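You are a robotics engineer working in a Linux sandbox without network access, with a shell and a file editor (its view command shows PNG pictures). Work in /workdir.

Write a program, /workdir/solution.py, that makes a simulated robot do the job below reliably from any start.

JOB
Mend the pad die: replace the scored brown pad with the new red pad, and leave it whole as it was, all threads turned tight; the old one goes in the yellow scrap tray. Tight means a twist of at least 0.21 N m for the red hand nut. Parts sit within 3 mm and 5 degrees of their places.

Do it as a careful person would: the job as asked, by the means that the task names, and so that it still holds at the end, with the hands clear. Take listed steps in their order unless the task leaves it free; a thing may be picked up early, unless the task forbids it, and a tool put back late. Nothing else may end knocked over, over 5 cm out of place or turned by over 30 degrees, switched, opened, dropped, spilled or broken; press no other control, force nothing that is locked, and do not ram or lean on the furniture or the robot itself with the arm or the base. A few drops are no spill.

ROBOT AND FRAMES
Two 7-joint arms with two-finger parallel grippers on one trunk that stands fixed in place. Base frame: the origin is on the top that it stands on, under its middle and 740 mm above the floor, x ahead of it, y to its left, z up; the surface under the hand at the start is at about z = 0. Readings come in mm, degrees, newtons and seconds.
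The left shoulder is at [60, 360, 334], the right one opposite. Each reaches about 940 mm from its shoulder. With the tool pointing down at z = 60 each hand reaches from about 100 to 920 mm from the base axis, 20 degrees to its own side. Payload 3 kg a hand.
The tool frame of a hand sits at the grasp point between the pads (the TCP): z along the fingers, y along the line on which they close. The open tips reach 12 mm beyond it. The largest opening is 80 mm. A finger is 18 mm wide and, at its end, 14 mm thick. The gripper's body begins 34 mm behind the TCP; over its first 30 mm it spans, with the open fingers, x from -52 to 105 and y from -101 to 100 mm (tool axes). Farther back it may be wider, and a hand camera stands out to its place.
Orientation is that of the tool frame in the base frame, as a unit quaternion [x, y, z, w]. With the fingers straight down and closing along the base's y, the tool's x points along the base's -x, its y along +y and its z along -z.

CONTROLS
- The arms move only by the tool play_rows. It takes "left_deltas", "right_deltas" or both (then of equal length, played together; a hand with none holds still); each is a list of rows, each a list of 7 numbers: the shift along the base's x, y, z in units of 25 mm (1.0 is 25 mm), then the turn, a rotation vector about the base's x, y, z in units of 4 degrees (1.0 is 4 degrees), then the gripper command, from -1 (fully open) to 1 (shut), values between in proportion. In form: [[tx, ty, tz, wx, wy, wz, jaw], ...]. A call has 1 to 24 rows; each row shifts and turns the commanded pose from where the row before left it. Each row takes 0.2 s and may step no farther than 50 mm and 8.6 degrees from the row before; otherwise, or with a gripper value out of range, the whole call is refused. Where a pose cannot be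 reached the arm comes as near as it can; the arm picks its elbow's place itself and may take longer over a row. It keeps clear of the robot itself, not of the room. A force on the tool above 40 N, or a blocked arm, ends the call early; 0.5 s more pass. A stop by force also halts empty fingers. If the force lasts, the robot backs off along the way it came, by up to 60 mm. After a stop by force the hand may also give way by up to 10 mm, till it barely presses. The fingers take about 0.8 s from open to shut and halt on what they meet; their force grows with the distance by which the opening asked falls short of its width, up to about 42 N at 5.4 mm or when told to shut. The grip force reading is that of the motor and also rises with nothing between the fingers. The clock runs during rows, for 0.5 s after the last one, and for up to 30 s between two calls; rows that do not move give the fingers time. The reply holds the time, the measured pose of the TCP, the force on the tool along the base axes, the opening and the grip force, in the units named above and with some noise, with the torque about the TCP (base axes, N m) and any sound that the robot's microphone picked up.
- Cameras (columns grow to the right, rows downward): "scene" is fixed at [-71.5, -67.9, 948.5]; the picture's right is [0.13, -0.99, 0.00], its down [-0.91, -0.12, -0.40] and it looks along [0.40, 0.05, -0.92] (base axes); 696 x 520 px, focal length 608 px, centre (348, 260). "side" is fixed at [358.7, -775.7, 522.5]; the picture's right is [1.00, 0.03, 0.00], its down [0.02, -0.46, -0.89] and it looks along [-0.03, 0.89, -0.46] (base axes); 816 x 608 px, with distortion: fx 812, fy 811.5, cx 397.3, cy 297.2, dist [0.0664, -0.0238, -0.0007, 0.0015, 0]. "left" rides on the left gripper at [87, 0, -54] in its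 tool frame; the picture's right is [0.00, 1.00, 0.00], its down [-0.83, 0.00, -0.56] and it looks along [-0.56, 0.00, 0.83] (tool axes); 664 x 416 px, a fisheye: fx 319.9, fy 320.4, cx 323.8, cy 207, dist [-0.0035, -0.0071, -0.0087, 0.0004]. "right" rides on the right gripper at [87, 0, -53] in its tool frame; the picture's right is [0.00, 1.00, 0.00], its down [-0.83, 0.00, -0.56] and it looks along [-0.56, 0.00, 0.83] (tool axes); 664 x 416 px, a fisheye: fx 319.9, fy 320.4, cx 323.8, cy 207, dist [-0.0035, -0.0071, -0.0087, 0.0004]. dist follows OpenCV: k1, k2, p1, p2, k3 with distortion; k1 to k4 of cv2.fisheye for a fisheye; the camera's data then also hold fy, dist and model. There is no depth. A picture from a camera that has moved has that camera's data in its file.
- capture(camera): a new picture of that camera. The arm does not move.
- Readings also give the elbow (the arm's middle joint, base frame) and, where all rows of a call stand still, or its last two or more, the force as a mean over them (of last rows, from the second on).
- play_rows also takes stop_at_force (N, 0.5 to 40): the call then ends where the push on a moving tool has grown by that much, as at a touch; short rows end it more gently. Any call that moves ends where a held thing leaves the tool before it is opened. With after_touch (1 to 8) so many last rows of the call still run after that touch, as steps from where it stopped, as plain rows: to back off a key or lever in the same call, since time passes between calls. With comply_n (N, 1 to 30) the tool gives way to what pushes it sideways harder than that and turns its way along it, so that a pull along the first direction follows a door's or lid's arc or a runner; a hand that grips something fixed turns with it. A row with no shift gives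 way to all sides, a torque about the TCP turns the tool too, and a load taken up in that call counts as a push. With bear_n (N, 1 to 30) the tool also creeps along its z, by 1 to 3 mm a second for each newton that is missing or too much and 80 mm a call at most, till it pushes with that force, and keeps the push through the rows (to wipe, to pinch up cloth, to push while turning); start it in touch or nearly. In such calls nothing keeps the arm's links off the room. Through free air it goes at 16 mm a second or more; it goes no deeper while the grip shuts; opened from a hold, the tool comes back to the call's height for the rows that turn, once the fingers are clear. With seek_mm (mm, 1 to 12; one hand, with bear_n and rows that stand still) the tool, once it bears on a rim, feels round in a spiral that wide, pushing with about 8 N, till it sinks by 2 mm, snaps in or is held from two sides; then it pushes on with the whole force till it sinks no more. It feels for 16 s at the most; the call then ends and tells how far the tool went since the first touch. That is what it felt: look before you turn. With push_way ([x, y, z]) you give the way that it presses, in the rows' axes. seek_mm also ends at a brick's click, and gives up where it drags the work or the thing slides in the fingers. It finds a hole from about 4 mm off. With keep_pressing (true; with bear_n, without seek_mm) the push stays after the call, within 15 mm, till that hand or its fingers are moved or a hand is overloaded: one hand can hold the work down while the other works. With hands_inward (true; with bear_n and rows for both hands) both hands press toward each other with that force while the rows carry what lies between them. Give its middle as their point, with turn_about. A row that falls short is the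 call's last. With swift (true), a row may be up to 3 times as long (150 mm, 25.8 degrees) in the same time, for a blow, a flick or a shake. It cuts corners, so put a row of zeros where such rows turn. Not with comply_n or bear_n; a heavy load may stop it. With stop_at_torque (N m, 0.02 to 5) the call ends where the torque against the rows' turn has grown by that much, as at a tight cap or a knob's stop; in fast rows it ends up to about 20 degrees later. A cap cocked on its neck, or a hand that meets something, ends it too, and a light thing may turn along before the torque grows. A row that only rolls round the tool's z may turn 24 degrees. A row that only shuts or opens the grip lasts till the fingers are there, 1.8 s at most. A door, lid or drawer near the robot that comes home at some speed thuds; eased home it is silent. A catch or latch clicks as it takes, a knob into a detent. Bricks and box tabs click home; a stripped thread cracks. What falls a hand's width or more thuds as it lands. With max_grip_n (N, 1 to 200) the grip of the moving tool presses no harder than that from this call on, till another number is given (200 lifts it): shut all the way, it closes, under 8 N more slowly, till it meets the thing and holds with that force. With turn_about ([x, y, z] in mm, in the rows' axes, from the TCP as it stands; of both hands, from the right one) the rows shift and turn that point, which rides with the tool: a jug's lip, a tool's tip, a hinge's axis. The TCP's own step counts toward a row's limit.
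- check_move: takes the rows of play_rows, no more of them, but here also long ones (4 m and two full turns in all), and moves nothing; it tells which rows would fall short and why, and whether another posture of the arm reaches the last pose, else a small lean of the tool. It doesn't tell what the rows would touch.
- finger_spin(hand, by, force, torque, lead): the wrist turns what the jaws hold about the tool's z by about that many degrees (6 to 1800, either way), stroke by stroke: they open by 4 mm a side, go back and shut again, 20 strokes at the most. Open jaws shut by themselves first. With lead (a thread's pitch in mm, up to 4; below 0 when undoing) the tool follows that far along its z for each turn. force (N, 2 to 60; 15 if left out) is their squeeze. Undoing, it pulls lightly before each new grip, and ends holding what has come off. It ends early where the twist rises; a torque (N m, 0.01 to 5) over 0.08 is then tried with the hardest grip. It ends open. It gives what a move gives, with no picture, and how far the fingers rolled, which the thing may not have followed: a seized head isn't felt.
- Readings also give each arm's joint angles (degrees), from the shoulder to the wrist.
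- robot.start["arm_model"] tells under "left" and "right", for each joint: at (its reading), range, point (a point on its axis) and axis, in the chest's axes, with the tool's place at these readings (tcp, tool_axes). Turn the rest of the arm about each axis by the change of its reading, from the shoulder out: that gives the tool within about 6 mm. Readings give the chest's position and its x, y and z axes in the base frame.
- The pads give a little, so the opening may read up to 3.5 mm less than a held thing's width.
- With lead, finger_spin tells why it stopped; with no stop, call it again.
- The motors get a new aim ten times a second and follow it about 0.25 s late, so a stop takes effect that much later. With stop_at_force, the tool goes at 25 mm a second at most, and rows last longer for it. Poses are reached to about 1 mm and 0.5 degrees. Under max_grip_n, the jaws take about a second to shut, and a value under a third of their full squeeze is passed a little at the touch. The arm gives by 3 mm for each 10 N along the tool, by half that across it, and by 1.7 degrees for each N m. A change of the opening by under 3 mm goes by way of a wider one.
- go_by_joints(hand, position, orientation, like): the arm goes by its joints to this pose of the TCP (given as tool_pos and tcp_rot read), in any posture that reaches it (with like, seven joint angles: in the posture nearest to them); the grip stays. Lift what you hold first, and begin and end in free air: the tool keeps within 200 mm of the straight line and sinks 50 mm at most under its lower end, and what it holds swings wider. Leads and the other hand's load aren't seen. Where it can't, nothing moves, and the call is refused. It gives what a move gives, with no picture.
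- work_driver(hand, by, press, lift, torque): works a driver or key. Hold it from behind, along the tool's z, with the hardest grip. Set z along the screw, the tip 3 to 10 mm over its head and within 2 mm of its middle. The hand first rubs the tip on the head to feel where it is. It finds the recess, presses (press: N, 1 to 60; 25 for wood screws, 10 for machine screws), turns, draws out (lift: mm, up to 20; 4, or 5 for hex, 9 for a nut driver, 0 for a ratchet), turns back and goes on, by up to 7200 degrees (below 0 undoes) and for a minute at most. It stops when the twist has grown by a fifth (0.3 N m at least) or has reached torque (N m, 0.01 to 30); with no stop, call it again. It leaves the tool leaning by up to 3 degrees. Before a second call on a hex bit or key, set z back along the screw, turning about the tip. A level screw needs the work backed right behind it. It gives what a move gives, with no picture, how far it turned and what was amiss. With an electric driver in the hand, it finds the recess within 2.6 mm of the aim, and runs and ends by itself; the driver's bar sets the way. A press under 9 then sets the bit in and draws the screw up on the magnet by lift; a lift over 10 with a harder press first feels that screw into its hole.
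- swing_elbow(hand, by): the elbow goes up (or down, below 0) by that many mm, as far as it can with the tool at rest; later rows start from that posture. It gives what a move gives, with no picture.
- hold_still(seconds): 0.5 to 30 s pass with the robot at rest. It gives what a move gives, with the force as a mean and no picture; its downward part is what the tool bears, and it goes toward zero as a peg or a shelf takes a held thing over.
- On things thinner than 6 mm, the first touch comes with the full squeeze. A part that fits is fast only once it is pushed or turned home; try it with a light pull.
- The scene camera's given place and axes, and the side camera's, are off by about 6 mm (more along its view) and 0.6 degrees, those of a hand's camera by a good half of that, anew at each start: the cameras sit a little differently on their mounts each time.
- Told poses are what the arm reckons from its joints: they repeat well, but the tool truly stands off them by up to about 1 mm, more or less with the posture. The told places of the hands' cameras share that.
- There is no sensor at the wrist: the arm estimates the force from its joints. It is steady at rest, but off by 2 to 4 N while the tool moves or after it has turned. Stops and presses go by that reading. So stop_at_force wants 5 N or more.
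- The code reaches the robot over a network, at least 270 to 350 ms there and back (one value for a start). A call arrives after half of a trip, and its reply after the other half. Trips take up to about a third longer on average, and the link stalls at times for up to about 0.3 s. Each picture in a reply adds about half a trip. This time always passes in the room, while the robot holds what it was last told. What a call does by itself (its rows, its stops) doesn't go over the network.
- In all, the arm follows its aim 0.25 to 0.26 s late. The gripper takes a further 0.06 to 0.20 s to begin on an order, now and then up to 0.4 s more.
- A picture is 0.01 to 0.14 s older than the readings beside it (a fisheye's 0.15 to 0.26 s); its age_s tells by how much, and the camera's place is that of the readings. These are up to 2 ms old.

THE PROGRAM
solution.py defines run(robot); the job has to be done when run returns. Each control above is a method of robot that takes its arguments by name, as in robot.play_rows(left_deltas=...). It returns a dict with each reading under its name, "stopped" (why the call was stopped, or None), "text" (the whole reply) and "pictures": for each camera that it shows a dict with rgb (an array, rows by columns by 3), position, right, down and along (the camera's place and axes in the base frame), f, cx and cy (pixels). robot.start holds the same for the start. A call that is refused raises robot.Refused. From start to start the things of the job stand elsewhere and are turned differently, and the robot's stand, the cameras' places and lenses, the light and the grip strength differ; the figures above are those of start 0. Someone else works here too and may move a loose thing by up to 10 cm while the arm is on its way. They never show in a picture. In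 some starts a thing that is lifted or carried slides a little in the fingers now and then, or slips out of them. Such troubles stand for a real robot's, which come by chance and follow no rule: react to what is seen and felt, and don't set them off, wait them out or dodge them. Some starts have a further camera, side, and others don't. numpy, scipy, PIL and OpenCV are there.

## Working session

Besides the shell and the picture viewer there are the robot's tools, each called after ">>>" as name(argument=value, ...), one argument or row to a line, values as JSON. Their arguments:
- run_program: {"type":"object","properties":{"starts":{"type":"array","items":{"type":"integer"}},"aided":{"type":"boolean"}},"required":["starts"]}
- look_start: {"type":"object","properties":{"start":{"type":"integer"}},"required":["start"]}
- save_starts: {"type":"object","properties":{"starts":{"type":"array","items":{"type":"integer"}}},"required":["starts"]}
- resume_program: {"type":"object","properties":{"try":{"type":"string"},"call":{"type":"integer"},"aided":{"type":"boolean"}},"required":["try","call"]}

Start 0 reads:
t: 0.0
left_tool_pos: [516.7, 188.6, 282.1]
left_tcp_rot: [0.0, 1.0, 0.0, 0.0]
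left_contact_force: [0.0, 0.0, 0.0]
left_ft_torque: [0.0, 0.0, 0.0]
left_opening: 80.0
left_gripper_force: 0.0
left_joint angles: [14.0, -6.8, 6.5, 134.2, 1.0, 52.5, 19.9]
left_elbow: [99.8, 339.9, 657.0]
right_tool_pos: [509.5, -288.2, 305.3]
right_tcp_rot: [0.0, 1.0, 0.0, 0.0]
right_contact_force: [0.0, 0.0, 0.0]
right_ft_torque: [0.0, 0.0, 0.0]
right_opening: 80.0
right_gripper_force: 0.0
right_joint angles: [4.5, -14.1, 4.4, 138.4, 1.3, 55.6, 8.1]
right_elbow: [61.9, -353.2, 661.0]
chest position: [-0.1, -0.2, 333.8]
chest axes: [[1.0, 0.0004, 0.0], [-0.0004, 1.0, 0.0], [0.0, 0.0, 1.0]]
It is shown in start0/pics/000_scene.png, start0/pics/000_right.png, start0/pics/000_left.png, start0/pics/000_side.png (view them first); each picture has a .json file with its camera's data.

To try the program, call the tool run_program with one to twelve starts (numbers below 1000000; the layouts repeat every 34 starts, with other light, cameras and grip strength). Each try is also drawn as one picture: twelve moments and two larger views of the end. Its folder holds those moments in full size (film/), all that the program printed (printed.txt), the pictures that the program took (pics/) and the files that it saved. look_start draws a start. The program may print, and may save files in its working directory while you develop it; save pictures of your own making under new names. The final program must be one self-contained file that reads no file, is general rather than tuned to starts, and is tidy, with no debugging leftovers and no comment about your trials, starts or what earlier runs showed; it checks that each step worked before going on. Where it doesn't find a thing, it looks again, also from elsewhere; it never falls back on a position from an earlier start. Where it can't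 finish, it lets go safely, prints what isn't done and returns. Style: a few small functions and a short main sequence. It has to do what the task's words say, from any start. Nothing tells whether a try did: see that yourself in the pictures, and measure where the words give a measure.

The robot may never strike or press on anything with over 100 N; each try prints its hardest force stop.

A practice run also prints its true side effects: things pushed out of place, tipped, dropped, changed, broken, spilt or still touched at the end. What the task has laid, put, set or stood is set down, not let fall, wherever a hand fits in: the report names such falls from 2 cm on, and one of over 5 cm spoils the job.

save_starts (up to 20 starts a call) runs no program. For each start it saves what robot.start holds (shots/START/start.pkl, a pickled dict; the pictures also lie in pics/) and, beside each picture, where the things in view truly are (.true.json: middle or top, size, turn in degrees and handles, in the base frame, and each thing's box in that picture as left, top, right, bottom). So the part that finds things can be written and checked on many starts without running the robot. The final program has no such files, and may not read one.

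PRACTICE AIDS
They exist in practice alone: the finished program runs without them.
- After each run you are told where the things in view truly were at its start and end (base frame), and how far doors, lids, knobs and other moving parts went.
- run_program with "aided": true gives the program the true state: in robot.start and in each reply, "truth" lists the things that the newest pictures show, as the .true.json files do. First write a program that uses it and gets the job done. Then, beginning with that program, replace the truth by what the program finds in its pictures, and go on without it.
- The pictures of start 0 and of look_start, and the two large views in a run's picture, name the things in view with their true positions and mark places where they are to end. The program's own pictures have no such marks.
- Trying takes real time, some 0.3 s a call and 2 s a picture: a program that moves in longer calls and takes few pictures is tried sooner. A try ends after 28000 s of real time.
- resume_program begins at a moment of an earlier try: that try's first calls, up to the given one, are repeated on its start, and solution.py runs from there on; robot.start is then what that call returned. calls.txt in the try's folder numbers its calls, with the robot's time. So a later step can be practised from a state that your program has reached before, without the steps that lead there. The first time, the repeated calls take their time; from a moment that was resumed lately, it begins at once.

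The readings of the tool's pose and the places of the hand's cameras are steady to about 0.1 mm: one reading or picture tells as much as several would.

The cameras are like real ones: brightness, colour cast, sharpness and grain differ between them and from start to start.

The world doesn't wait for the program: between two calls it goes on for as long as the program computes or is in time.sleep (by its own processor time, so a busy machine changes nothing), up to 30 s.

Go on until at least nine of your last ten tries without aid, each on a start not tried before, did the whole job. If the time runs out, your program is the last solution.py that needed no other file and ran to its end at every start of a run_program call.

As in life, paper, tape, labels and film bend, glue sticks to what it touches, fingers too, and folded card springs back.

```bash
cd /workdir; ls -laR . | head -50; cat start0/pics/*.json; nproc; free -g; python -V
```

```text
.:
total 16
drwxr-xr-x  4 agent agent 4096 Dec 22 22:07 .
drwxr-xr-x 22 root  root  4096 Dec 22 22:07 ..
drwxr-xr-x  2 agent agent 4096 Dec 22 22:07 pics
drwxr-xr-x  3 agent agent 4096 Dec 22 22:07 start0

./pics:
total 8
drwxr-xr-x 2 agent agent 4096 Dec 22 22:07 .
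drwxr-xr-x 4 agent agent 4096 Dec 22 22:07 ..

./start0:
total 12
drwxr-xr-x 3 agent agent 4096 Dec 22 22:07 .
drwxr-xr-x 4 agent agent 4096 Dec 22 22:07 ..
drwxr-xr-x 2 agent agent 4096 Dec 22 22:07 pics

./start0/pics:
total 1808
drwxr-xr-x 2 agent agent   4096 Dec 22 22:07 .
drwxr-xr-x 3 agent agent   4096 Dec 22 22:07 ..
-rw-r--r-- 1 agent agent    269 Jan  1  1970 000_left.json
-rw-r--r-- 1 agent agent 294692 Jan  1  1970 000_left.png
-rw-r--r-- 1 agent agent    272 Jan  1  1970 000_right.json
-rw-r--r-- 1 agent agent 386923 Jan  1  1970 000_right.png
-rw-r--r-- 1 agent agent    194 Jan  1  1970 000_scene.json
-rw-r--r-- 1 agent agent 554101 Jan  1  1970 000_scene.png
-rw-r--r-- 1 agent agent    273 Jan  1  1970 000_side.json
-rw-r--r-- 1 agent agent 584101 Jan  1  1970 000_side.png
{"position": [429.6, 187.5, 335.9], "right": [-0.0007, 1.0, 0.0002], "down": [0.8267, 0.0004, 0.5628], "along": [0.5628, 0.0006, -0.8267], "f": 319.9, "cx": 323.8, "cy": 207.0, "fy": 320.4, "dist": [-0.0035, -0.0071, -0.0087, 0.0004], "model": "fisheye", "age_s": 0.22}{"position": [422.0, -288.3, 358.4], "right": [-0.0006, 1.0, 0.0011], "down": [0.8267, -0.0002, 0.5626], "along": [0.5626, 0.0012, -0.8267], "f": 319.9, "cx": 323.8, "cy": 207.0, "fy": 320.4, "dist": [-0.0035, -0.0071, -0.0087, 0.0004], "model": "fisheye", "age_s": 0.214}{"position": [-71.5, -67.9, 948.5], "right": [0.1342, -0.991, 0.0], "down": [-0.9068, -0.1228, -0.4032], "along": [0.3996, 0.0541, -0.9151], "f": 607.5, "cx": 348.0, "cy": 260.0, "age_s": 0.103}{"position": [358.7, -775.7, 522.5], "right": [0.9994, 0.0334, 0.0], "down": [0.0155, -0.4644, -0.8855], "along": [-0.0296, 0.885, -0.4647], "f": 812.0, "cx": 397.3, "cy": 297.2, "fy": 811.5, "dist": [0.0664, -0.0238, -0.0007, 0.0015, 0], "model": "radial", "age_s":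 0.064}2
               total        used        free      shared  buff/cache   available
Mem:               3           0           3           0           0           3
Swap:              0           0           0
Python 3.13.15
```

View /workdir/start0/pics/000_scene.png

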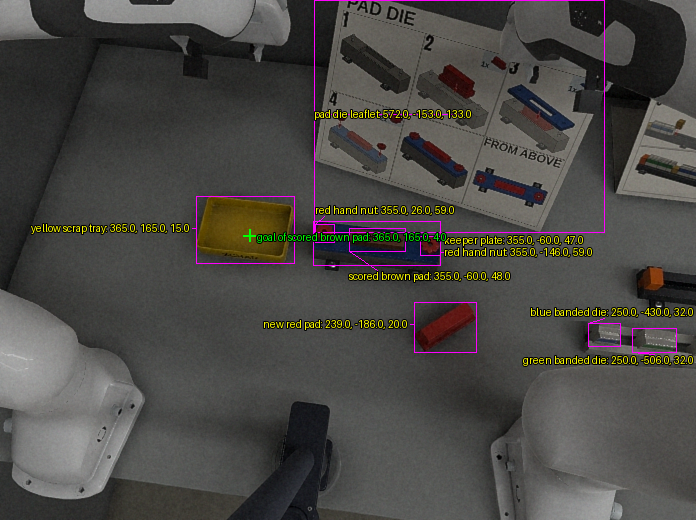

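View /workdir/start0/pics/000_right.png

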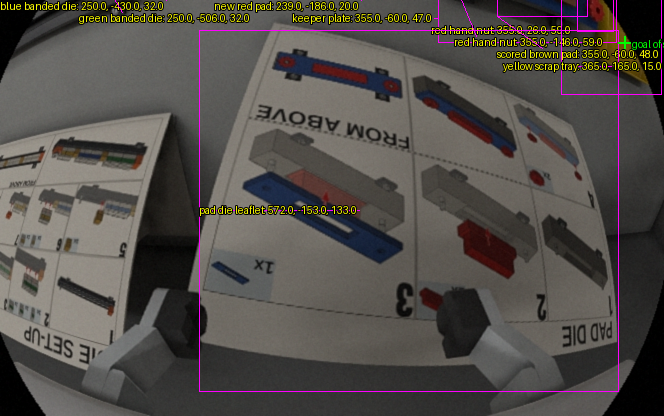

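View /workdir/start0/pics/000_left.png

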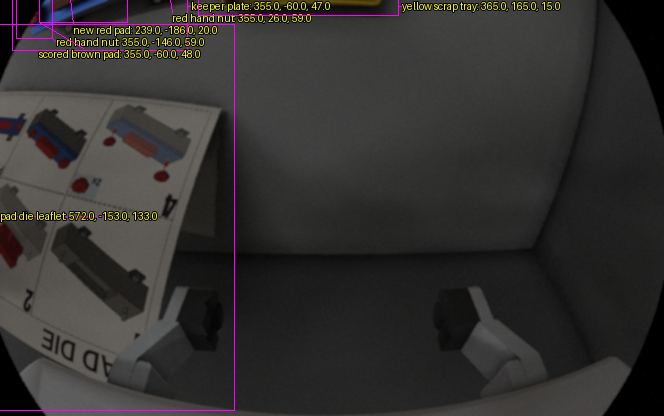

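View /workdir/start0/pics/000_side.png

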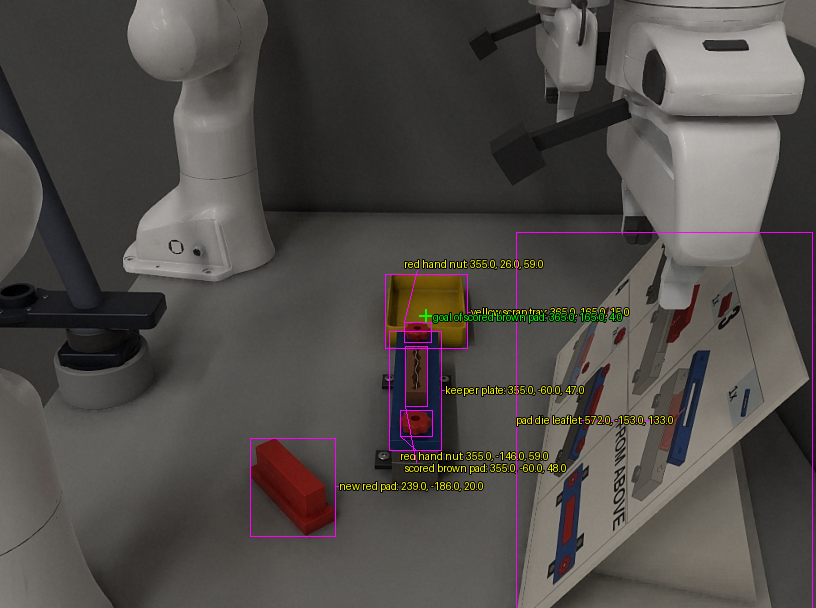

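>>> save_starts(
  starts=[0,1,2,3,4,5,6,7,8,9,10,11,12,13,14,15,16,17,18,19],
)

```text
shots/0: start.pkl, pics/000_scene.true.json, pics/000_right.true.json, pics/000_left.true.json, pics/000_side.true.json
shots/1: start.pkl, pics/000_scene.true.json, pics/000_right.true.json, pics/000_left.true.json, pics/000_side.true.json
shots/2: start.pkl, pics/000_scene.true.json, pics/000_right.true.json, pics/000_left.true.json, pics/000_side.true.json
shots/3: start.pkl, pics/000_scene.true.json, pics/000_right.true.json, pics/000_left.true.json, pics/000_side.true.json
shots/4: start.pkl, pics/000_scene.true.json, pics/000_right.true.json, pics/000_left.true.json, pics/000_side.true.json
shots/5: start.pkl, pics/000_scene.true.json, pics/000_right.true.json, pics/000_left.true.json, pics/000_side.true.json
shots/6: start.pkl, pics/000_scene.true.json, pics/000_right.true.json, pics/000_left.true.json, pics/000_side.true.json
shots/7: start.pkl, pics/000_scene.true.json, pics/000_right.true.json, pics/000_left.true.json, pics/000_side.true.json
shots/8: start.pkl, pics/000_scene.true.json, pics/000_right.true.json, pics/000_left.true.json, pics/000_side.true.json
shots/9: start.pkl, pics/000_scene.true.json, pics/000_right.true.json, pics/000_left.true.json, pics/000_side.true.json
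shots/10: start.pkl, pics/000_scene.true.json, pics/000_right.true.json, pics/000_left.true.json, pics/000_side.true.json
shots/11: start.pkl, pics/000_scene.true.json, pics/000_right.true.json, pics/000_left.true.json, pics/000_side.true.json
shots/12: start.pkl, pics/000_scene.true.json, pics/000_right.true.json, pics/000_left.true.json, pics/000_side.true.json
shots/13: start.pkl, pics/000_scene.true.json, pics/000_right.true.json, pics/000_left.true.json, pics/000_side.true.json
shots/14: start.pkl, pics/000_scene.true.json, pics/000_right.true.json, pics/000_left.true.json, pics/000_side.true.json
shots/15: start.pkl, pics/000_scene.true.json, pics/000_right.true.json, pics/000_left.true.json, pics/000_side.true.json
shots/16: start.pkl, pics/000_scene.true.json, pics/000_right.true.json, pics/000_left.true.json, pics/000_side.true.json
shots/17: start.pkl, pics/000_scene.true.json, pics/000_right.true.json, pics/000_left.true.json, pics/000_side.true.json
shots/18: start.pkl, pics/000_scene.true.json, pics/000_right.true.json, pics/000_left.true.json, pics/000_side.true.json
shots/19: start.pkl, pics/000_scene.true.json, pics/000_right.true.json, pics/000_left.true.json, pics/000_side.true.json
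```

```bash
cd /workdir; ls -R shots/0; cat shots/0/pics/000_scene.true.json; echo; python -c "
import pickle
s=pickle.load(open('shots/0/start.pkl','rb'))
for k,v in s.items():
    if k=='pictures':
        for c,p in v.items(): print(c,{a:(b if a!='rgb' else b.shape) for a,b in p.items()})
    else: print(k,v)
"; pip list 2>/dev/null
```

```text
shots/0:
pics
start.pkl

shots/0/pics:
000_left.json
000_left.png
000_left.true.json
000_right.json
000_right.png
000_right.true.json
000_scene.json
000_scene.png
000_scene.true.json
000_side.json
000_side.png
000_side.true.json
{"time_s": 0.0, "things": [{"name": "new red pad", "centre": [239.0, -186.0, 20.0], "size": [100.0, 32.0, 40.0], "yaw": -50.0, "tilt": 0, "foot_top_z": [0.0, 40.0], "box": [414, 302, 476, 352]}, {"name": "keeper plate", "centre": [355.0, -60.0, 47.0], "size": [204.0, 48.0, 10.0], "yaw": -90.0, "tilt": 0, "foot_top_z": [42.0, 52.0], "box": [313, 221, 440, 265]}, {"name": "red hand nut", "centre": [355.0, 26.0, 59.0], "size": [30.0, 30.0, 14.0], "yaw": -90.0, "tilt": 0, "foot_top_z": [52.0, 66.0], "box": [315, 224, 334, 242]}, {"name": "red hand nut", "centre": [355.0, -146.0, 59.0], "size": [30.0, 30.0, 14.0], "yaw": -90.0, "tilt": 0, "foot_top_z": [52.0, 66.0], "box": [420, 236, 440, 255]}, {"name": "scored brown pad", "centre": [355.0, -60.0, 48.0], "size": [100.0, 32.0, 40.0], "yaw": -90.0, "tilt": 0, "foot_top_z": [28.0, 68.0], "box": [349, 228, 405, 251]}, {"name": "yellow scrap tray", "top": [365.0, 165.0, 4.0], "size": [140.0, 90.0], "yaw": -90.0}, {"name": "pad die leaflet", "centre": [572.0, -153.0, 133.0], "size": [420.0, 193.0, 265.0], "yaw": -103.0, "tilt": 0, "foot_top_z": [0.0, 265.0], "box": [314, 0, 604, 232]}, {"name": "yellow scrap tray", "centre": [365.0, 165.0, 15.0], "size": [150.0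, 100.0, 30.0], "yaw": -90.0, "tilt": 0, "foot_top_z": [0.0, 30.0], "box": [196, 196, 294, 263]}, {"name": "blue banded die", "centre": [250.0, -430.0, 32.0], "size": [30.0, 24.0, 48.0], "yaw": -90.0, "tilt": 0, "foot_top_z": [8.0, 56.0], "box": [588, 323, 620, 346]}, {"name": "green banded die", "centre": [250.0, -506.0, 32.0], "size": [45.0, 24.0, 48.0], "yaw": -90.0, "tilt": 0, "foot_top_z": [8.0, 56.0], "box": [632, 328, 676, 352]}]}
stopped None
text t: 0.0
left_tool_pos: [516.7, 188.6, 282.1]
left_tcp_rot: [0.0, 1.0, 0.0, 0.0]
left_contact_force: [0.0, 0.0, 0.0]
left_ft_torque: [0.0, 0.0, 0.0]
left_opening: 80.0
left_gripper_force: 0.0
left_joint angles: [14.0, -6.8, 6.5, 134.2, 1.0, 52.5, 19.9]
left_elbow: [99.8, 339.9, 657.0]
right_tool_pos: [509.5, -288.2, 305.3]
right_tcp_rot: [0.0, 1.0, 0.0, 0.0]
right_contact_force: [0.0, 0.0, 0.0]
right_ft_torque: [0.0, 0.0, 0.0]
right_opening: 80.0
right_gripper_force: 0.0
right_joint angles: [4.5, -14.1, 4.4, 138.4, 1.3, 55.6, 8.1]
right_elbow: [61.9, -353.2, 661.0]
chest position: [-0.1, -0.2, 333.8]
chest axes: [[1.0, 0.0004, 0.0], [-0.0004, 1.0, 0.0], [0.0, 0.0, 1.0]]
t 0.0
left_tool_pos [516.7, 188.6, 282.1]
left_tcp_rot [0.0, 1.0, 0.0, 0.0]
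left_contact_force [0.0, 0.0, 0.0]
left_ft_torque [0.0, 0.0, 0.0]
left_opening 80.0
left_gripper_force 0.0
left_joint angles [14.0, -6.8, 6.5, 134.2, 1.0, 52.5, 19.9]
left_elbow [99.8, 339.9, 657.0]
right_tool_pos [509.5, -288.2, 305.3]
right_tcp_rot [0.0, 1.0, 0.0, 0.0]
right_contact_force [0.0, 0.0, 0.0]
right_ft_torque [0.0, 0.0, 0.0]
right_opening 80.0
right_gripper_force 0.0
right_joint angles [4.5, -14.1, 4.4, 138.4, 1.3, 55.6, 8.1]
right_elbow [61.9, -353.2, 661.0]
chest position [-0.1, -0.2, 333.8]
chest axes [[1.0, 0.0004, 0.0], [-0.0004, 1.0, 0.0], [0.0, 0.0, 1.0]]
scene {'position': array([-71.5, -67.9, 948.5]), 'right': array([ 0.1342, -0.991 ,  0.    ]), 'down': array([-0.9068, -0.1228, -0.4032]), 'along': array([ 0.3996,  0.0541, -0.9151]), 'f': 607.5, 'cx': 348.0, 'cy': 260.0, 'age_s': 0.103, 'rgb': (520, 696, 3)}
right {'position': array([ 422. , -288.3,  358.4]), 'right': array([-6.0e-04,  1.0e+00,  1.1e-03]), 'down': array([ 8.267e-01, -2.000e-04,  5.626e-01]), 'along': array([ 0.5626,  0.0012, -0.8267]), 'f': 319.9, 'cx': 323.8, 'cy': 207.0, 'fy': 320.4, 'dist': array([-0.0035, -0.0071, -0.0087,  0.0004]), 'model': 'fisheye', 'age_s': 0.214, 'rgb': (416, 664, 3)}
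left {'position': array([429.6, 187.5, 335.9]), 'right': array([-7.e-04,  1.e+00,  2.e-04]), 'down': array([8.267e-01, 4.000e-04, 5.628e-01]), 'along': array([ 5.628e-01,  6.000e-04, -8.267e-01]), 'f': 319.9, 'cx': 323.8, 'cy': 207.0, 'fy': 320.4, 'dist': array([-0.0035, -0.0071, -0.0087,  0.0004]), 'model': 'fisheye', 'age_s': 0.22, 'rgb': (416, 664, 3)}
side {'position': array([ 358.7, -775.7,  522.5]), 'right': array([0.9994, 0.0334, 0.    ]), 'down': array([ 0.0155, -0.4644, -0.8855]), 'along': array([-0.0296,  0.885 , -0.4647]), 'f': 812.0, 'cx': 397.3, 'cy': 297.2, 'fy': 811.5, 'dist': array([ 0.0664, -0.0238, -0.0007,  0.0015,  0.    ]), 'model': 'radial', 'age_s': 0.064, 'rgb': (608, 816, 3)}
arm_model {'left': {'at': [13.96, -6.76, 6.53, 134.23, 0.97, 52.48, 19.86], 'range': [[-164.0, 164.0], [-99.0, 99.0], [-164.0, 164.0], [6.0, 174.0], [-164.0, 164.0], [-33.0, 179.0], [-209.0, 119.0]], 'point': [[60.0, 360.0, 0.0], [60.0, 360.0, 0.0], [23.9, 369.0, 313.8], [100.6, 340.2, 323.5], [433.9, 218.4, 155.1], [433.9, 218.4, 155.1], [516.7, 188.5, 48.2]], 'axis': [[0.0, 0.0, -1.0], [0.2412, 0.9705, 0.0], [0.1143, -0.0284, -0.993], [0.3493, 0.9369, 0.0134], [-0.7461, 0.2695, 0.6089], [0.3397, 0.9405, 0.0], [-0.0003, 0.0001, 1.0]], 'slides': [False, False, False, False, False, False, False], 'tcp': [516.7, 188.5, -51.8], 'tool_axes': [[-1.0, 0.0, -0.0003], [0.0, 1.0, -0.0001], [0.0003, -0.0001, -1.0]]}, 'right': {'at': [4.49, -14.14, 4.42, 138.41, 1.31, 55.65, 8.06], 'range': [[-164.0, 164.0], [-99.0, 99.0], [-164.0, 164.0], [6.0, 174.0], [-164.0, 164.0], [-33.0, 179.0], [-209.0, 119.0]], 'point': [[60.0, -360.0, 0.0], [60.0, -360.0, 0.0], [-16.9, -366.0, 306.5], [62.1, -353.5, 326.6], [421.9, -300.7, 178.2], [421.9, -300.7, 178.2], [509.1, -288.4, 71.3]], 'axis': [[0.0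, 0.0, 1.0], [-0.0783, 0.9969, 0.0], [-0.2435, -0.0191, 0.9697], [-0.1526, 0.9881, -0.0188], [0.8179, 0.1155, -0.5636], [-0.1399, 0.9902, 0.0], [0.0007, 0.0001, -1.0]], 'slides': [False, False, False, False, False, False, False], 'tcp': [509.2, -288.4, -28.7], 'tool_axes': [[-1.0, 0.0003, -0.0007], [0.0003, 1.0, 0.0001], [0.0007, 0.0001, -1.0]]}}
```

>>> save_starts(
  starts=[20,21,22,23,24,25,26,27,28,29,30,31,32,33],
)

```text
shots/20: start.pkl, pics/000_scene.true.json, pics/000_right.true.json, pics/000_left.true.json, pics/000_side.true.json
shots/21: start.pkl, pics/000_scene.true.json, pics/000_right.true.json, pics/000_left.true.json, pics/000_side.true.json
shots/22: start.pkl, pics/000_scene.true.json, pics/000_right.true.json, pics/000_left.true.json, pics/000_side.true.json
shots/23: start.pkl, pics/000_scene.true.json, pics/000_right.true.json, pics/000_left.true.json, pics/000_side.true.json
shots/24: start.pkl, pics/000_scene.true.json, pics/000_right.true.json, pics/000_left.true.json, pics/000_side.true.json
shots/25: start.pkl, pics/000_scene.true.json, pics/000_right.true.json, pics/000_left.true.json, pics/000_side.true.json
shots/26: start.pkl, pics/000_scene.true.json, pics/000_right.true.json, pics/000_left.true.json, pics/000_side.true.json
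shots/27: start.pkl, pics/000_scene.true.json, pics/000_right.true.json, pics/000_left.true.json, pics/000_side.true.json
shots/28: start.pkl, pics/000_scene.true.json, pics/000_right.true.json, pics/000_left.true.json, pics/000_side.true.json
shots/29: start.pkl, pics/000_scene.true.json, pics/000_right.true.json, pics/000_left.true.json, pics/000_side.true.json
shots/30: start.pkl, pics/000_scene.true.json, pics/000_right.true.json, pics/000_left.true.json, pics/000_side.true.json
shots/31: start.pkl, pics/000_scene.true.json, pics/000_right.true.json, pics/000_left.true.json, pics/000_side.true.json
shots/32: start.pkl, pics/000_scene.true.json, pics/000_right.true.json, pics/000_left.true.json, pics/000_side.true.json
shots/33: start.pkl, pics/000_scene.true.json, pics/000_right.true.json, pics/000_left.true.json, pics/000_side.true.json
```

```bash
cd /workdir; python -c "
import json,glob,pickle,os
for i in range(34):
    seen={}
    for f in glob.glob(f'shots/{i}/pics/*.true.json'):
        for t in json.load(open(f))['things']:
            if 'centre' in t: seen[(t['name'],tuple(t['centre']))]=t
    s=pickle.load(open(f'shots/{i}/start.pkl','rb'))
    print(i, list(s['pictures']), s['left_tool_pos'], s['right_tool_pos'], s['pictures']['scene']['position'], s['chest position'])
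    for k in sorted(seen): print('   ',k,seen[k]['size'],seen[k]['yaw'],seen[k]['tilt'])
" > layouts.txt; head -150 layouts.txt
```

```text
0 ['scene', 'right', 'left', 'side'] [516.7, 188.6, 282.1] [509.5, -288.2, 305.3] [-71.5 -67.9 948.5] [-0.1, -0.2, 333.8]
    ('blue banded die', (250.0, -430.0, 32.0)) [30.0, 24.0, 48.0] -90.0 0
    ('green banded die', (250.0, -506.0, 32.0)) [45.0, 24.0, 48.0] -90.0 0
    ('keeper plate', (355.0, -60.0, 47.0)) [204.0, 48.0, 10.0] -90.0 0
    ('new red pad', (239.0, -186.0, 20.0)) [100.0, 32.0, 40.0] -50.0 0
    ('pad die leaflet', (572.0, -153.0, 133.0)) [420.0, 193.0, 265.0] -103.0 0
    ('red hand nut', (355.0, -146.0, 59.0)) [30.0, 30.0, 14.0] -90.0 0
    ('red hand nut', (355.0, 26.0, 59.0)) [30.0, 30.0, 14.0] -90.0 0
    ('scored brown pad', (355.0, -60.0, 48.0)) [100.0, 32.0, 40.0] -90.0 0
    ('yellow scrap tray', (365.0, 165.0, 15.0)) [150.0, 100.0, 30.0] -90.0 0
1 ['scene', 'right', 'left', 'side'] [554.6, 83.0, 346.8] [573.4, -360.0, 240.9] [ 135.8  -52.  1089.5] [0.1, 0.2, 334.2]
    ('die set-up leaflet', (524.0, -680.0, 133.0)) [420.0, 193.0, 265.0] -90.0 0
    ('keeper plate', (255.0, -60.0, 47.0)) [204.0, 48.0, 10.0] -90.0 0
    ('new red pad', (85.0, -102.0, 20.0)) [100.0, 32.0, 40.0] -153.0 0
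    ('pad die leaflet', (500.0, -68.0, 133.0)) [420.0, 193.0, 265.0] -82.0 0
    ('red hand nut', (255.0, -146.0, 59.0)) [30.0, 30.0, 14.0] -90.0 0
    ('red hand nut', (255.0, 26.0, 59.0)) [30.0, 30.0, 14.0] -90.0 0
    ('scored brown pad', (255.0, -60.0, 48.0)) [100.0, 32.0, 40.0] -90.0 0
    ('yellow scrap tray', (269.0, 118.0, 15.0)) [150.0, 100.0, 30.0] 172.0 0
2 ['scene', 'right', 'left', 'side'] [496.9, 185.2, 284.1] [501.6, -209.8, 354.1] [  5.   96.9 978.3] [-0.0, -0.2, 334.0]
    ('keeper plate', (305.0, -10.0, 47.0)) [204.0, 48.0, 10.0] -90.0 0
    ('new red pad', (251.0, -180.0, 20.0)) [100.0, 32.0, 40.0] -13.0 0
    ('pad die leaflet', (535.0, -80.0, 133.0)) [420.0, 193.0, 265.0] -91.0 0
    ('red hand nut', (305.0, -96.0, 59.0)) [30.0, 30.0, 14.0] -90.0 0
    ('red hand nut', (305.0, 76.0, 59.0)) [30.0, 30.0, 14.0] -90.0 0
    ('scored brown pad', (305.0, -10.0, 48.0)) [100.0, 32.0, 40.0] -90.0 0
    ('yellow scrap tray', (315.0, 215.0, 15.0)) [150.0, 100.0, 30.0] -90.0 0
3 ['scene', 'right', 'left', 'side'] [421.0, 363.2, 359.9] [609.5, -44.6, 315.7] [275.3  69.7 978.3] [0.0, 0.1, 333.9]
    ('keeper plate', (305.0, 90.0, 47.0)) [204.0, 48.0, 10.0] -90.0 0
    ('new red pad', (332.0, -78.0, 20.0)) [100.0, 32.0, 40.0] -163.0 0
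    ('pad die leaflet', (551.0, 29.0, 133.0)) [420.0, 193.0, 265.0] -86.0 0
    ('red hand nut', (305.0, 4.0, 59.0)) [30.0, 30.0, 14.0] -90.0 0
    ('red hand nut', (305.0, 176.0, 59.0)) [30.0, 30.0, 14.0] -90.0 0
    ('scored brown pad', (305.0, 90.0, 48.0)) [100.0, 32.0, 40.0] -90.0 0
    ('yellow scrap tray', (302.0, 273.0, 15.0)) [150.0, 100.0, 30.0] 93.0 0
4 ['scene', 'right', 'left', 'side'] [654.2, 172.4, 360.0] [493.5, -342.2, 366.0] [ -20.9  -12.9 1045.7] [0.0, -0.1, 333.9]
    ('blue banded die', (250.0, -430.0, 32.0)) [30.0, 24.0, 48.0] -90.0 0
    ('green banded die', (250.0, -506.0, 32.0)) [45.0, 24.0, 48.0] -90.0 0
    ('keeper plate', (355.0, -60.0, 47.0)) [204.0, 48.0, 10.0] -90.0 0
    ('new red pad', (166.0, -260.0, 20.0)) [100.0, 32.0, 40.0] -42.0 0
    ('pad die leaflet', (592.0, 62.0, 133.0)) [420.0, 193.0, 265.0] -86.0 0
    ('red hand nut', (355.0, -146.0, 59.0)) [30.0, 30.0, 14.0] -90.0 0
    ('red hand nut', (355.0, 26.0, 59.0)) [30.0, 30.0, 14.0] -90.0 0
    ('scored brown pad', (355.0, -60.0, 48.0)) [100.0, 32.0, 40.0] -90.0 0
5 ['scene', 'right', 'left', 'side'] [539.1, 123.0, 297.3] [524.3, -298.3, 311.9] [  14.8 -170.9  981.2] [-0.1, 0.1, 334.0]
    ('blue banded die', (250.0, -430.0, 32.0)) [30.0, 24.0, 48.0] -90.0 0
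    ('green banded die', (250.0, -506.0, 32.0)) [45.0, 24.0, 48.0] -90.0 0
    ('keeper plate', (355.0, -60.0, 47.0)) [204.0, 48.0, 10.0] -90.0 0
    ('new red pad', (218.0, -70.0, 20.0)) [100.0, 32.0, 40.0] 59.0 0
    ('pad die leaflet', (568.0, -183.0, 133.0)) [420.0, 193.0, 265.0] -88.0 0
    ('red hand nut', (355.0, -146.0, 59.0)) [30.0, 30.0, 14.0] -90.0 0
    ('red hand nut', (355.0, 26.0, 59.0)) [30.0, 30.0, 14.0] -90.0 0
    ('scored brown pad', (355.0, -60.0, 48.0)) [100.0, 32.0, 40.0] -90.0 0
    ('yellow scrap tray', (365.0, 165.0, 15.0)) [150.0, 100.0, 30.0] -90.0 0
6 ['scene', 'right', 'left', 'side'] [570.7, 145.8, 260.0] [618.8, -308.9, 348.3] [  96.3  123.4 1051.6] [0.1, 0.1, 333.9]
    ('keeper plate', (355.0, -60.0, 47.0)) [204.0, 48.0, 10.0] -90.0 0
    ('new red pad', (216.0, -75.0, 20.0)) [100.0, 32.0, 40.0] 116.0 0
    ('pad die leaflet', (607.0, -75.0, 133.0)) [420.0, 193.0, 265.0] -96.0 0
    ('red hand nut', (355.0, -146.0, 59.0)) [30.0, 30.0, 14.0] -90.0 0
    ('red hand nut', (355.0, 26.0, 59.0)) [30.0, 30.0, 14.0] -90.0 0
    ('scored brown pad', (355.0, -60.0, 48.0)) [100.0, 32.0, 40.0] -90.0 0
    ('yellow scrap tray', (365.0, 165.0, 15.0)) [150.0, 100.0, 30.0] -90.0 0
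7 ['scene', 'right', 'left', 'side'] [582.0, 287.2, 286.0] [579.2, -188.0, 357.2] [  32.6   20.9 1020.1] [0.0, 0.1, 333.9]
    ('keeper plate', (355.0, -10.0, 47.0)) [204.0, 48.0, 10.0] -90.0 0
    ('new red pad', (219.0, 8.0, 20.0)) [100.0, 32.0, 40.0] -56.0 0
    ('pad die leaflet', (576.0, 15.0, 133.0)) [420.0, 193.0, 265.0] -87.0 0
    ('red hand nut', (355.0, -96.0, 59.0)) [30.0, 30.0, 14.0] -90.0 0
    ('red hand nut', (355.0, 76.0, 59.0)) [30.0, 30.0, 14.0] -90.0 0
    ('scored brown pad', (355.0, -10.0, 48.0)) [100.0, 32.0, 40.0] -90.0 0
    ('yellow scrap tray', (365.0, 215.0, 15.0)) [150.0, 100.0, 30.0] -90.0 0
8 ['scene', 'right', 'left', 'side'] [505.9, 443.9, 315.2] [482.2, -53.2, 270.6] [ -78.2   44.  1001.5] [0.0, -0.1, 334.1]
    ('keeper plate', (305.0, 40.0, 47.0)) [204.0, 48.0, 10.0] -90.0 0
    ('new red pad', (154.0, 30.0, 20.0)) [100.0, 32.0, 40.0] -20.0 0
    ('pad die leaflet', (526.0, 59.0, 133.0)) [420.0, 193.0, 265.0] -83.0 0
    ('red hand nut', (305.0, -46.0, 59.0)) [30.0, 30.0, 14.0] -90.0 0
    ('red hand nut', (305.0, 126.0, 59.0)) [30.0, 30.0, 14.0] -90.0 0
    ('scored brown pad', (305.0, 40.0, 48.0)) [100.0, 32.0, 40.0] -90.0 0
    ('yellow scrap tray', (262.0, 206.0, 15.0)) [150.0, 100.0, 30.0] -157.0 0
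9 ['scene', 'right', 'left', 'side'] [521.9, 139.6, 296.4] [629.7, -251.1, 329.8] [ 200.3   84.  1048.2] [0.3, -0.1, 333.9]
    ('keeper plate', (355.0, -10.0, 47.0)) [204.0, 48.0, 10.0] -90.0 0
    ('new red pad', (234.0, -254.0, 20.0)) [100.0, 32.0, 40.0] -100.0 0
    ('pad die leaflet', (589.0, 123.0, 133.0)) [420.0, 193.0, 265.0] -100.0 0
    ('red hand nut', (355.0, -96.0, 59.0)) [30.0, 30.0, 14.0] -90.0 0
    ('red hand nut', (355.0, 76.0, 59.0)) [30.0, 30.0, 14.0] -90.0 0
    ('scored brown pad', (355.0, -10.0, 48.0)) [100.0, 32.0, 40.0] -90.0 0
    ('yellow scrap tray', (312.0, 162.0, 15.0)) [150.0, 100.0, 30.0] 18.0 0
10 ['scene', 'right', 'left', 'side'] [527.9, 105.8, 310.8] [573.2, -360.2, 310.3] [ -18.8   31.6 1038.4] [0.0, 0.1, 333.9]
    ('die set-up leaflet', (524.0, -680.0, 133.0)) [420.0, 193.0, 265.0] -90.0 0
    ('keeper plate', (255.0, -60.0, 47.0)) [204.0, 48.0, 10.0] -90.0 0
    ('new red pad', (189.0, -203.0, 20.0)) [100.0, 32.0, 40.0] 7.0 0
    ('pad die leaflet', (507.0, -31.0, 133.0)) [420.0, 193.0, 265.0] -88.0 0
    ('red hand nut', (255.0, -146.0, 59.0)) [30.0, 30.0, 14.0] -90.0 0
    ('red hand nut', (255.0, 26.0, 59.0)) [30.0, 30.0, 14.0] -90.0 0
    ('scored brown pad', (255.0, -60.0, 48.0)) [100.0, 32.0, 40.0] -90.0 0
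    ('yellow scrap tray', (265.0, 165.0, 15.0)) [150.0, 100.0, 30.0] -90.0 0
11 ['scene', 'right', 'left', 'side'] [539.7, 308.6, 347.1] [500.3, -134.8, 357.6] [  79.4 -135.1  927.2] [0.0, 0.2, 334.0]
    ('keeper plate', (355.0, 40.0, 47.0)) [204.0, 48.0, 10.0] -90.0 0
    ('new red pad', (451.0, 82.0, 20.0)) [100.0, 32.0, 40.0] 10.0 0
    ('pad die leaflet', (618.0, 61.0, 133.0)) [420.0, 193.0, 265.0] -90.0 0
    ('red hand nut', (355.0, -46.0, 59.0)) [30.0, 30.0, 14.0] -90.0 0
    ('red hand nut', (355.0, 126.0, 59.0)) [30.0, 30.0, 14.0] -90.0 0
    ('scored brown pad', (355.0, 40.0, 48.0)) [100.0, 32.0, 40.0] -90.0 0
    ('yellow scrap tray', (324.0, 218.0, 15.0)) [150.0, 100.0, 30.0] -147.0 0
12 ['scene', 'right', 'left', 'side'] [507.4, 295.6, 308.5] [591.9, -216.2, 334.0] [ -22.5  -73.7 1300.8] [0.1, 0.0, 333.9]
    ('keeper plate', (355.0, -10.0, 47.0)) [204.0, 48.0, 10.0] -90.0 0
    ('new red pad', (442.0, -72.0, 20.0)) [100.0, 32.0, 40.0] 59.0 0
    ('pad die leaflet', (617.0, 30.0, 133.0)) [420.0, 193.0, 265.0] -94.0 0
    ('red hand nut', (355.0, -96.0, 59.0)) [30.0, 30.0, 14.0] -90.0 0
    ('red hand nut', (355.0, 76.0, 59.0)) [30.0, 30.0, 14.0] -90.0 0
    ('scored brown pad', (355.0, -10.0, 48.0)) [100.0, 32.0, 40.0] -90.0 0
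    ('yellow scrap tray', (365.0, 215.0, 15.0)) [150.0, 100.0, 30.0] -90.0 0
13 ['scene', 'right', 'left', 'side'] [542.3, 350.2, 339.5] [645.7, -157.5, 298.3] [  -9.   -37.1 1042.7] [0.1, 0.1, 333.8]
    ('keeper plate', (355.0, 40.0, 47.0)) [204.0, 48.0, 10.0] -90.0 0
    ('new red pad', (153.0, -25.0, 20.0)) [100.0, 32.0, 40.0] -51.0 0
    ('pad die leaflet', (560.0, 132.0, 133.0)) [420.0, 193.0, 265.0] -86.0 0
    ('red hand nut', (355.0, -46.0, 59.0)) [30.0, 30.0, 14.0] -90.0 0
    ('red hand nut', (355.0, 126.0, 59.0)) [30.0, 30.0, 14.0] -90.0 0
    ('scored brown pad', (355.0, 40.0, 48.0)) [100.0, 32.0, 40.0] -90.0 0
    ('yellow scrap tray', (365.0, 265.0, 15.0)) [150.0, 100.0, 30.0] -90.0 0
14 ['scene', 'right', 'left', 'side'] [513.6, 186.8, 335.7] [567.3, -279.1, 326.0] [-26.8  58.9 975.3] [-0.1, -0.3, 333.9]
    ('die set-up leaflet', (574.0, -630.0, 133.0)) [420.0, 193.0, 265.0] -90.0 0
    ('keeper plate', (305.0, -10.0, 47.0)) [204.0, 48.0, 10.0] -90.0 0
    ('new red pad', (288.0, -199.0, 20.0)) [100.0, 32.0, 40.0] -139.0 0
    ('pad die leaflet', (487.0, -131.0, 133.0)) [420.0, 193.0, 265.0] -87.0 0
    ('red hand nut', (305.0, -96.0, 59.0)) [30.0, 30.0, 14.0] -90.0 0
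    ('red hand nut', (305.0, 76.0, 59.0)) [30.0, 30.0, 14.0] -90.0 0
    ('scored brown pad', (305.0, -10.0, 48.0)) [100.0, 32.0, 40.0] -90.0 0
    ('yellow scrap tray', (315.0, 215.0, 15.0)) [150.0, 100.0, 30.0] -90.0 0
15 ['scene', 'right', 'left', 'side'] [538.2, 402.0, 269.1] [582.3, -130.8, 354.6] [ 23.5  27.5 966.9] [0.2, -0.1, 334.2]
    ('keeper plate', (355.0, 90.0, 47.0)) [204.0, 48.0, 10.0] -90.0 0
    ('new red pad', (319.0, -115.0, 20.0)) [100.0, 32.0, 40.0] 65.0 0
    ('pad die leaflet', (604.0, -7.0, 133.0)) [420.0, 193.0, 265.0] -91.0 0
    ('red hand nut', (355.0, 4.0, 59.0)) [30.0, 30.0, 14.0] -90.0 0
    ('red hand nut', (355.0, 176.0, 59.0)) [30.0, 30.0, 14.0] -90.0 0
    ('scored brown pad', (355.0, 90.0, 48.0)) [100.0, 32.0, 40.0] -90.0 0
    ('yellow scrap tray', (371.0, 253.0, 15.0)) [150.0, 100.0, 30.0] -178.0 0
16 ['scene', 'right', 'left', 'side'] [511.2, 380.7, 338.7] [481.4, -61.9, 370.6] [  49.2  292.1 1003.9] [-0.0, 0.1, 333.9]
    ('keeper plate', (355.0, 90.0, 47.0)) [204.0, 48.0, 10.0] -90.0 0
    ('new red pad', (224.0, -101.0, 20.0)) [100.0, 32.0, 40.0] -38.0 0
    ('pad die leaflet', (571.0, -20.0, 133.0)) [420.0, 193.0, 265.0] -88.0 0
    ('red hand nut', (355.0, 4.0, 59.0)) [30.0, 30.0, 14.0] -90.0 0
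    ('red hand nut', (355.0, 176.0, 59.0)) [30.0, 30.0, 14.0] -90.0 0
    ('scored brown pad', (355.0, 90.0, 48.0)) [100.0, 32.0, 40.0] -90.0 0
    ('yellow scrap tray', (365.0, 315.0, 15.0)) [150.0, 100.0, 30.0] -90.0 0
17 ['scene', 'right', 'left', 'side'] [498.0, 134.6, 369.0] [596.1, -361.1, 366.5] [-221.   -79.  1381.8] [-0.1, 0.0, 334.0]
    ('die set-up leaflet', (624.0, -680.0, 133.0)) [420.0, 193.0, 265.0] -90.0 0
    ('keeper plate', (355.0, -60.0, 47.0)) [204.0, 48.0, 10.0] -90.0 0
    ('new red pad', (160.0, -118.0, 20.0)) [100.0, 32.0, 40.0] -94.0 0
    ('pad die leaflet', (576.0, -84.0, 133.0)) [420.0, 193.0, 265.0] -94.0 0
    ('red hand nut', (355.0, -146.0, 59.0)) [30.0, 30.0, 14.0] -90.0 0
```

```bash
cd /workdir; tail -n +151 layouts.txt | grep -v -e "hand nut" -e "scored"; python -c "
from PIL import Image
for g in range(0,34,6):
    W=Image.new('RGB',(696*3,520*2))
    for k,i in enumerate(range(g,min(g+6,34))):
        im=Image.open(f'shots/{i}/pics/000_scene.png'); 
        W.paste(im,((k%3)*696,(k//3)*520))
    W.save(f'pics/m{g}.png')
"
```

```text
    ('yellow scrap tray', (365.0, 165.0, 15.0)) [150.0, 100.0, 30.0] -90.0 0
18 ['scene', 'right', 'left', 'side'] [489.0, 461.1, 262.9] [607.9, 18.0, 262.8] [ -39.1    7.3 1001.5] [-0.0, 0.0, 334.0]
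    ('keeper plate', (305.0, 90.0, 47.0)) [204.0, 48.0, 10.0] -90.0 0
    ('new red pad', (109.0, -45.0, 20.0)) [100.0, 32.0, 40.0] 19.0 0
    ('pad die leaflet', (530.0, 24.0, 133.0)) [420.0, 193.0, 265.0] -92.0 0
    ('yellow scrap tray', (278.0, 262.0, 15.0)) [150.0, 100.0, 30.0] 14.0 0
19 ['scene', 'right', 'left', 'side'] [504.0, 138.0, 350.3] [614.8, -274.9, 277.0] [-92.1  26.1 894.8] [0.1, -0.1, 334.0]
    ('die set-up leaflet', (624.0, -680.0, 133.0)) [420.0, 193.0, 265.0] -90.0 0
    ('keeper plate', (355.0, -60.0, 47.0)) [204.0, 48.0, 10.0] -90.0 0
    ('new red pad', (238.0, 25.0, 20.0)) [100.0, 32.0, 40.0] -160.0 0
    ('pad die leaflet', (540.0, 24.0, 133.0)) [420.0, 193.0, 265.0] -92.0 0
    ('yellow scrap tray', (365.0, 165.0, 15.0)) [150.0, 100.0, 30.0] -90.0 0
20 ['scene', 'right', 'left', 'side'] [580.2, 330.9, 319.8] [576.7, -221.9, 362.3] [ 75.3  51.6 992.4] [0.1, 0.2, 334.1]
    ('keeper plate', (355.0, 40.0, 47.0)) [204.0, 48.0, 10.0] -90.0 0
    ('new red pad', (379.0, -146.0, 20.0)) [100.0, 32.0, 40.0] -7.0 0
    ('pad die leaflet', (579.0, 70.0, 133.0)) [420.0, 193.0, 265.0] -101.0 0
    ('yellow scrap tray', (365.0, 265.0, 15.0)) [150.0, 100.0, 30.0] -90.0 0
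21 ['scene', 'right', 'left', 'side'] [486.7, 243.1, 316.5] [545.5, -128.8, 268.3] [ 73.8  53.5 983.9] [-0.0, -0.0, 334.1]
    ('blue banded die', (250.0, -330.0, 32.0)) [30.0, 24.0, 48.0] -90.0 0
    ('keeper plate', (355.0, 40.0, 47.0)) [204.0, 48.0, 10.0] -90.0 0
    ('new red pad', (208.0, -58.0, 20.0)) [100.0, 32.0, 40.0] -107.0 0
    ('pad die leaflet', (580.0, -13.0, 133.0)) [420.0, 193.0, 265.0] -86.0 0
    ('yellow scrap tray', (354.0, 224.0, 15.0)) [150.0, 100.0, 30.0] -33.0 0
22 ['scene', 'right', 'left', 'side'] [574.7, 170.6, 370.1] [501.9, -196.3, 288.0] [ 38.    2.  946.6] [-0.0, -0.1, 334.0]
    ('blue banded die', (250.0, -380.0, 32.0)) [30.0, 24.0, 48.0] -90.0 0
    ('green banded die', (250.0, -456.0, 32.0)) [45.0, 24.0, 48.0] -90.0 0
    ('keeper plate', (355.0, -10.0, 47.0)) [204.0, 48.0, 10.0] -90.0 0
    ('new red pad', (302.0, -232.0, 20.0)) [100.0, 32.0, 40.0] 106.0 0
    ('pad die leaflet', (605.0, 94.0, 133.0)) [420.0, 193.0, 265.0] -90.0 0
    ('yellow scrap tray', (365.0, 215.0, 15.0)) [150.0, 100.0, 30.0] -90.0 0
23 ['scene', 'right', 'left', 'side'] [572.2, 296.3, 261.2] [545.8, -199.4, 366.8] [  9.7  18.4 969.4] [0.0, 0.1, 334.0]
    ('keeper plate', (355.0, 40.0, 47.0)) [204.0, 48.0, 10.0] -90.0 0
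    ('new red pad', (318.0, -236.0, 20.0)) [100.0, 32.0, 40.0] 61.0 0
    ('pad die leaflet', (598.0, 18.0, 133.0)) [420.0, 193.0, 265.0] -85.0 0
    ('yellow scrap tray', (315.0, 211.0, 15.0)) [150.0, 100.0, 30.0] -157.0 0
24 ['scene', 'right', 'left', 'side'] [513.2, 242.3, 340.6] [540.6, -132.7, 301.1] [-69.4 -40.3 980.1] [0.2, 0.0, 334.1]
    ('blue banded die', (250.0, -280.0, 32.0)) [30.0, 24.0, 48.0] -90.0 0
    ('keeper plate', (355.0, 90.0, 47.0)) [204.0, 48.0, 10.0] -90.0 0
    ('new red pad', (322.0, -221.0, 20.0)) [100.0, 32.0, 40.0] 86.0 0
    ('pad die leaflet', (610.0, 131.0, 133.0)) [420.0, 193.0, 265.0] -95.0 0
25 ['scene', 'right', 'left', 'side'] [568.3, 247.1, 323.8] [639.9, -170.2, 288.0] [ 296.9  -33.6 1069.9] [0.0, 0.0, 334.1]
    ('keeper plate', (305.0, -10.0, 47.0)) [204.0, 48.0, 10.0] -90.0 0
    ('new red pad', (162.0, 8.0, 20.0)) [100.0, 32.0, 40.0] -158.0 0
    ('pad die leaflet', (531.0, -5.0, 133.0)) [420.0, 193.0, 265.0] -99.0 0
    ('yellow scrap tray', (315.0, 215.0, 15.0)) [150.0, 100.0, 30.0] -90.0 0
26 ['scene', 'right', 'left', 'side'] [563.3, 158.5, 334.2] [588.2, -278.9, 361.1] [ 405.9  -56.7 1024.5] [-0.2, 0.2, 333.9]
    ('keeper plate', (355.0, -60.0, 47.0)) [204.0, 48.0, 10.0] -90.0 0
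    ('new red pad', (454.0, -143.0, 20.0)) [100.0, 32.0, 40.0] -72.0 0
    ('pad die leaflet', (622.0, -20.0, 133.0)) [420.0, 193.0, 265.0] -88.0 0
    ('yellow scrap tray', (365.0, 165.0, 15.0)) [150.0, 100.0, 30.0] -90.0 0
27 ['scene', 'right', 'left', 'side'] [582.1, 172.1, 337.6] [554.1, -318.7, 353.1] [ 67.9 186.1 964.3] [0.0, 0.2, 334.0]
    ('keeper plate', (355.0, -60.0, 47.0)) [204.0, 48.0, 10.0] -90.0 0
    ('new red pad', (259.0, -6.0, 20.0)) [100.0, 32.0, 40.0] 81.0 0
    ('pad die leaflet', (604.0, -140.0, 133.0)) [420.0, 193.0, 265.0] -91.0 0
    ('yellow scrap tray', (397.0, 104.0, 15.0)) [150.0, 100.0, 30.0] 126.0 0
28 ['scene', 'right', 'left', 'side'] [654.9, 193.3, 348.9] [517.5, -248.9, 344.7] [114.9 223.  983.6] [0.0, 0.0, 334.0]
    ('blue banded die', (250.0, -380.0, 32.0)) [30.0, 24.0, 48.0] -90.0 0
    ('keeper plate', (355.0, -10.0, 47.0)) [204.0, 48.0, 10.0] -90.0 0
    ('new red pad', (262.0, -251.0, 20.0)) [100.0, 32.0, 40.0] -19.0 0
    ('pad die leaflet', (614.0, 126.0, 133.0)) [420.0, 193.0, 265.0] -92.0 0
29 ['scene', 'right', 'left', 'side'] [546.4, 391.1, 279.9] [617.1, -112.7, 348.1] [ 84.5  75.1 988.4] [-0.1, 0.0, 334.0]
    ('keeper plate', (355.0, 40.0, 47.0)) [204.0, 48.0, 10.0] -90.0 0
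    ('new red pad', (320.0, -131.0, 20.0)) [100.0, 32.0, 40.0] -42.0 0
    ('pad die leaflet', (594.0, 102.0, 133.0)) [420.0, 193.0, 265.0] -81.0 0
    ('yellow scrap tray', (365.0, 265.0, 15.0)) [150.0, 100.0, 30.0] -90.0 0
30 ['scene', 'right', 'left', 'side'] [496.6, 154.6, 311.7] [445.9, -256.3, 329.1] [ 32.5 190.7 980.7] [-0.0, 0.0, 334.0]
    ('blue banded die', (250.0, -430.0, 32.0)) [30.0, 24.0, 48.0] -90.0 0
    ('green banded die', (250.0, -506.0, 32.0)) [45.0, 24.0, 48.0] -90.0 0
    ('keeper plate', (355.0, -60.0, 47.0)) [204.0, 48.0, 10.0] -90.0 0
    ('new red pad', (192.0, -38.0, 20.0)) [100.0, 32.0, 40.0] -39.0 0
    ('pad die leaflet', (576.0, -171.0, 133.0)) [420.0, 193.0, 265.0] -94.0 0
    ('yellow scrap tray', (365.0, 165.0, 15.0)) [150.0, 100.0, 30.0] -90.0 0
31 ['scene', 'right', 'left', 'side'] [576.6, 363.2, 313.6] [644.3, -109.8, 286.8] [-97.6   5.  885.2] [0.2, -0.0, 334.0]
    ('keeper plate', (305.0, 90.0, 47.0)) [204.0, 48.0, 10.0] -90.0 0
    ('new red pad', (299.0, -130.0, 20.0)) [100.0, 32.0, 40.0] 73.0 0
    ('pad die leaflet', (537.0, 181.0, 133.0)) [420.0, 193.0, 265.0] -88.0 0
32 ['scene', 'right', 'left', 'side'] [602.3, 310.3, 340.1] [493.3, -200.1, 277.3] [  80.6  134.2 1048.5] [0.1, 0.0, 333.9]
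    ('blue banded die', (250.0, -330.0, 32.0)) [30.0, 24.0, 48.0] -90.0 0
    ('die set-up leaflet', (624.0, -580.0, 133.0)) [420.0, 193.0, 265.0] -90.0 0
    ('green banded die', (250.0, -406.0, 32.0)) [45.0, 24.0, 48.0] -90.0 0
    ('keeper plate', (355.0, 40.0, 47.0)) [204.0, 48.0, 10.0] -90.0 0
    ('new red pad', (235.0, -201.0, 20.0)) [100.0, 32.0, 40.0] 99.0 0
    ('pad die leaflet', (553.0, -11.0, 133.0)) [420.0, 193.0, 265.0] -90.0 0
    ('yellow banded die', (250.0, -480.0, 32.0)) [24.0, 24.0, 48.0] -90.0 0
    ('yellow scrap tray', (232.0, 10.0, 15.0)) [150.0, 100.0, 30.0] 57.0 0
33 ['scene', 'right', 'left', 'side'] [558.4, 225.6, 354.5] [596.9, -186.9, 367.6] [ 52.2  40.  992.6] [0.1, -0.1, 334.0]
    ('keeper plate', (355.0, 40.0, 47.0)) [204.0, 48.0, 10.0] -90.0 0
    ('new red pad', (330.0, -170.0, 20.0)) [100.0, 32.0, 40.0] -129.0 0
    ('pad die leaflet', (569.0, -74.0, 133.0)) [420.0, 193.0, 265.0] -88.0 0
```

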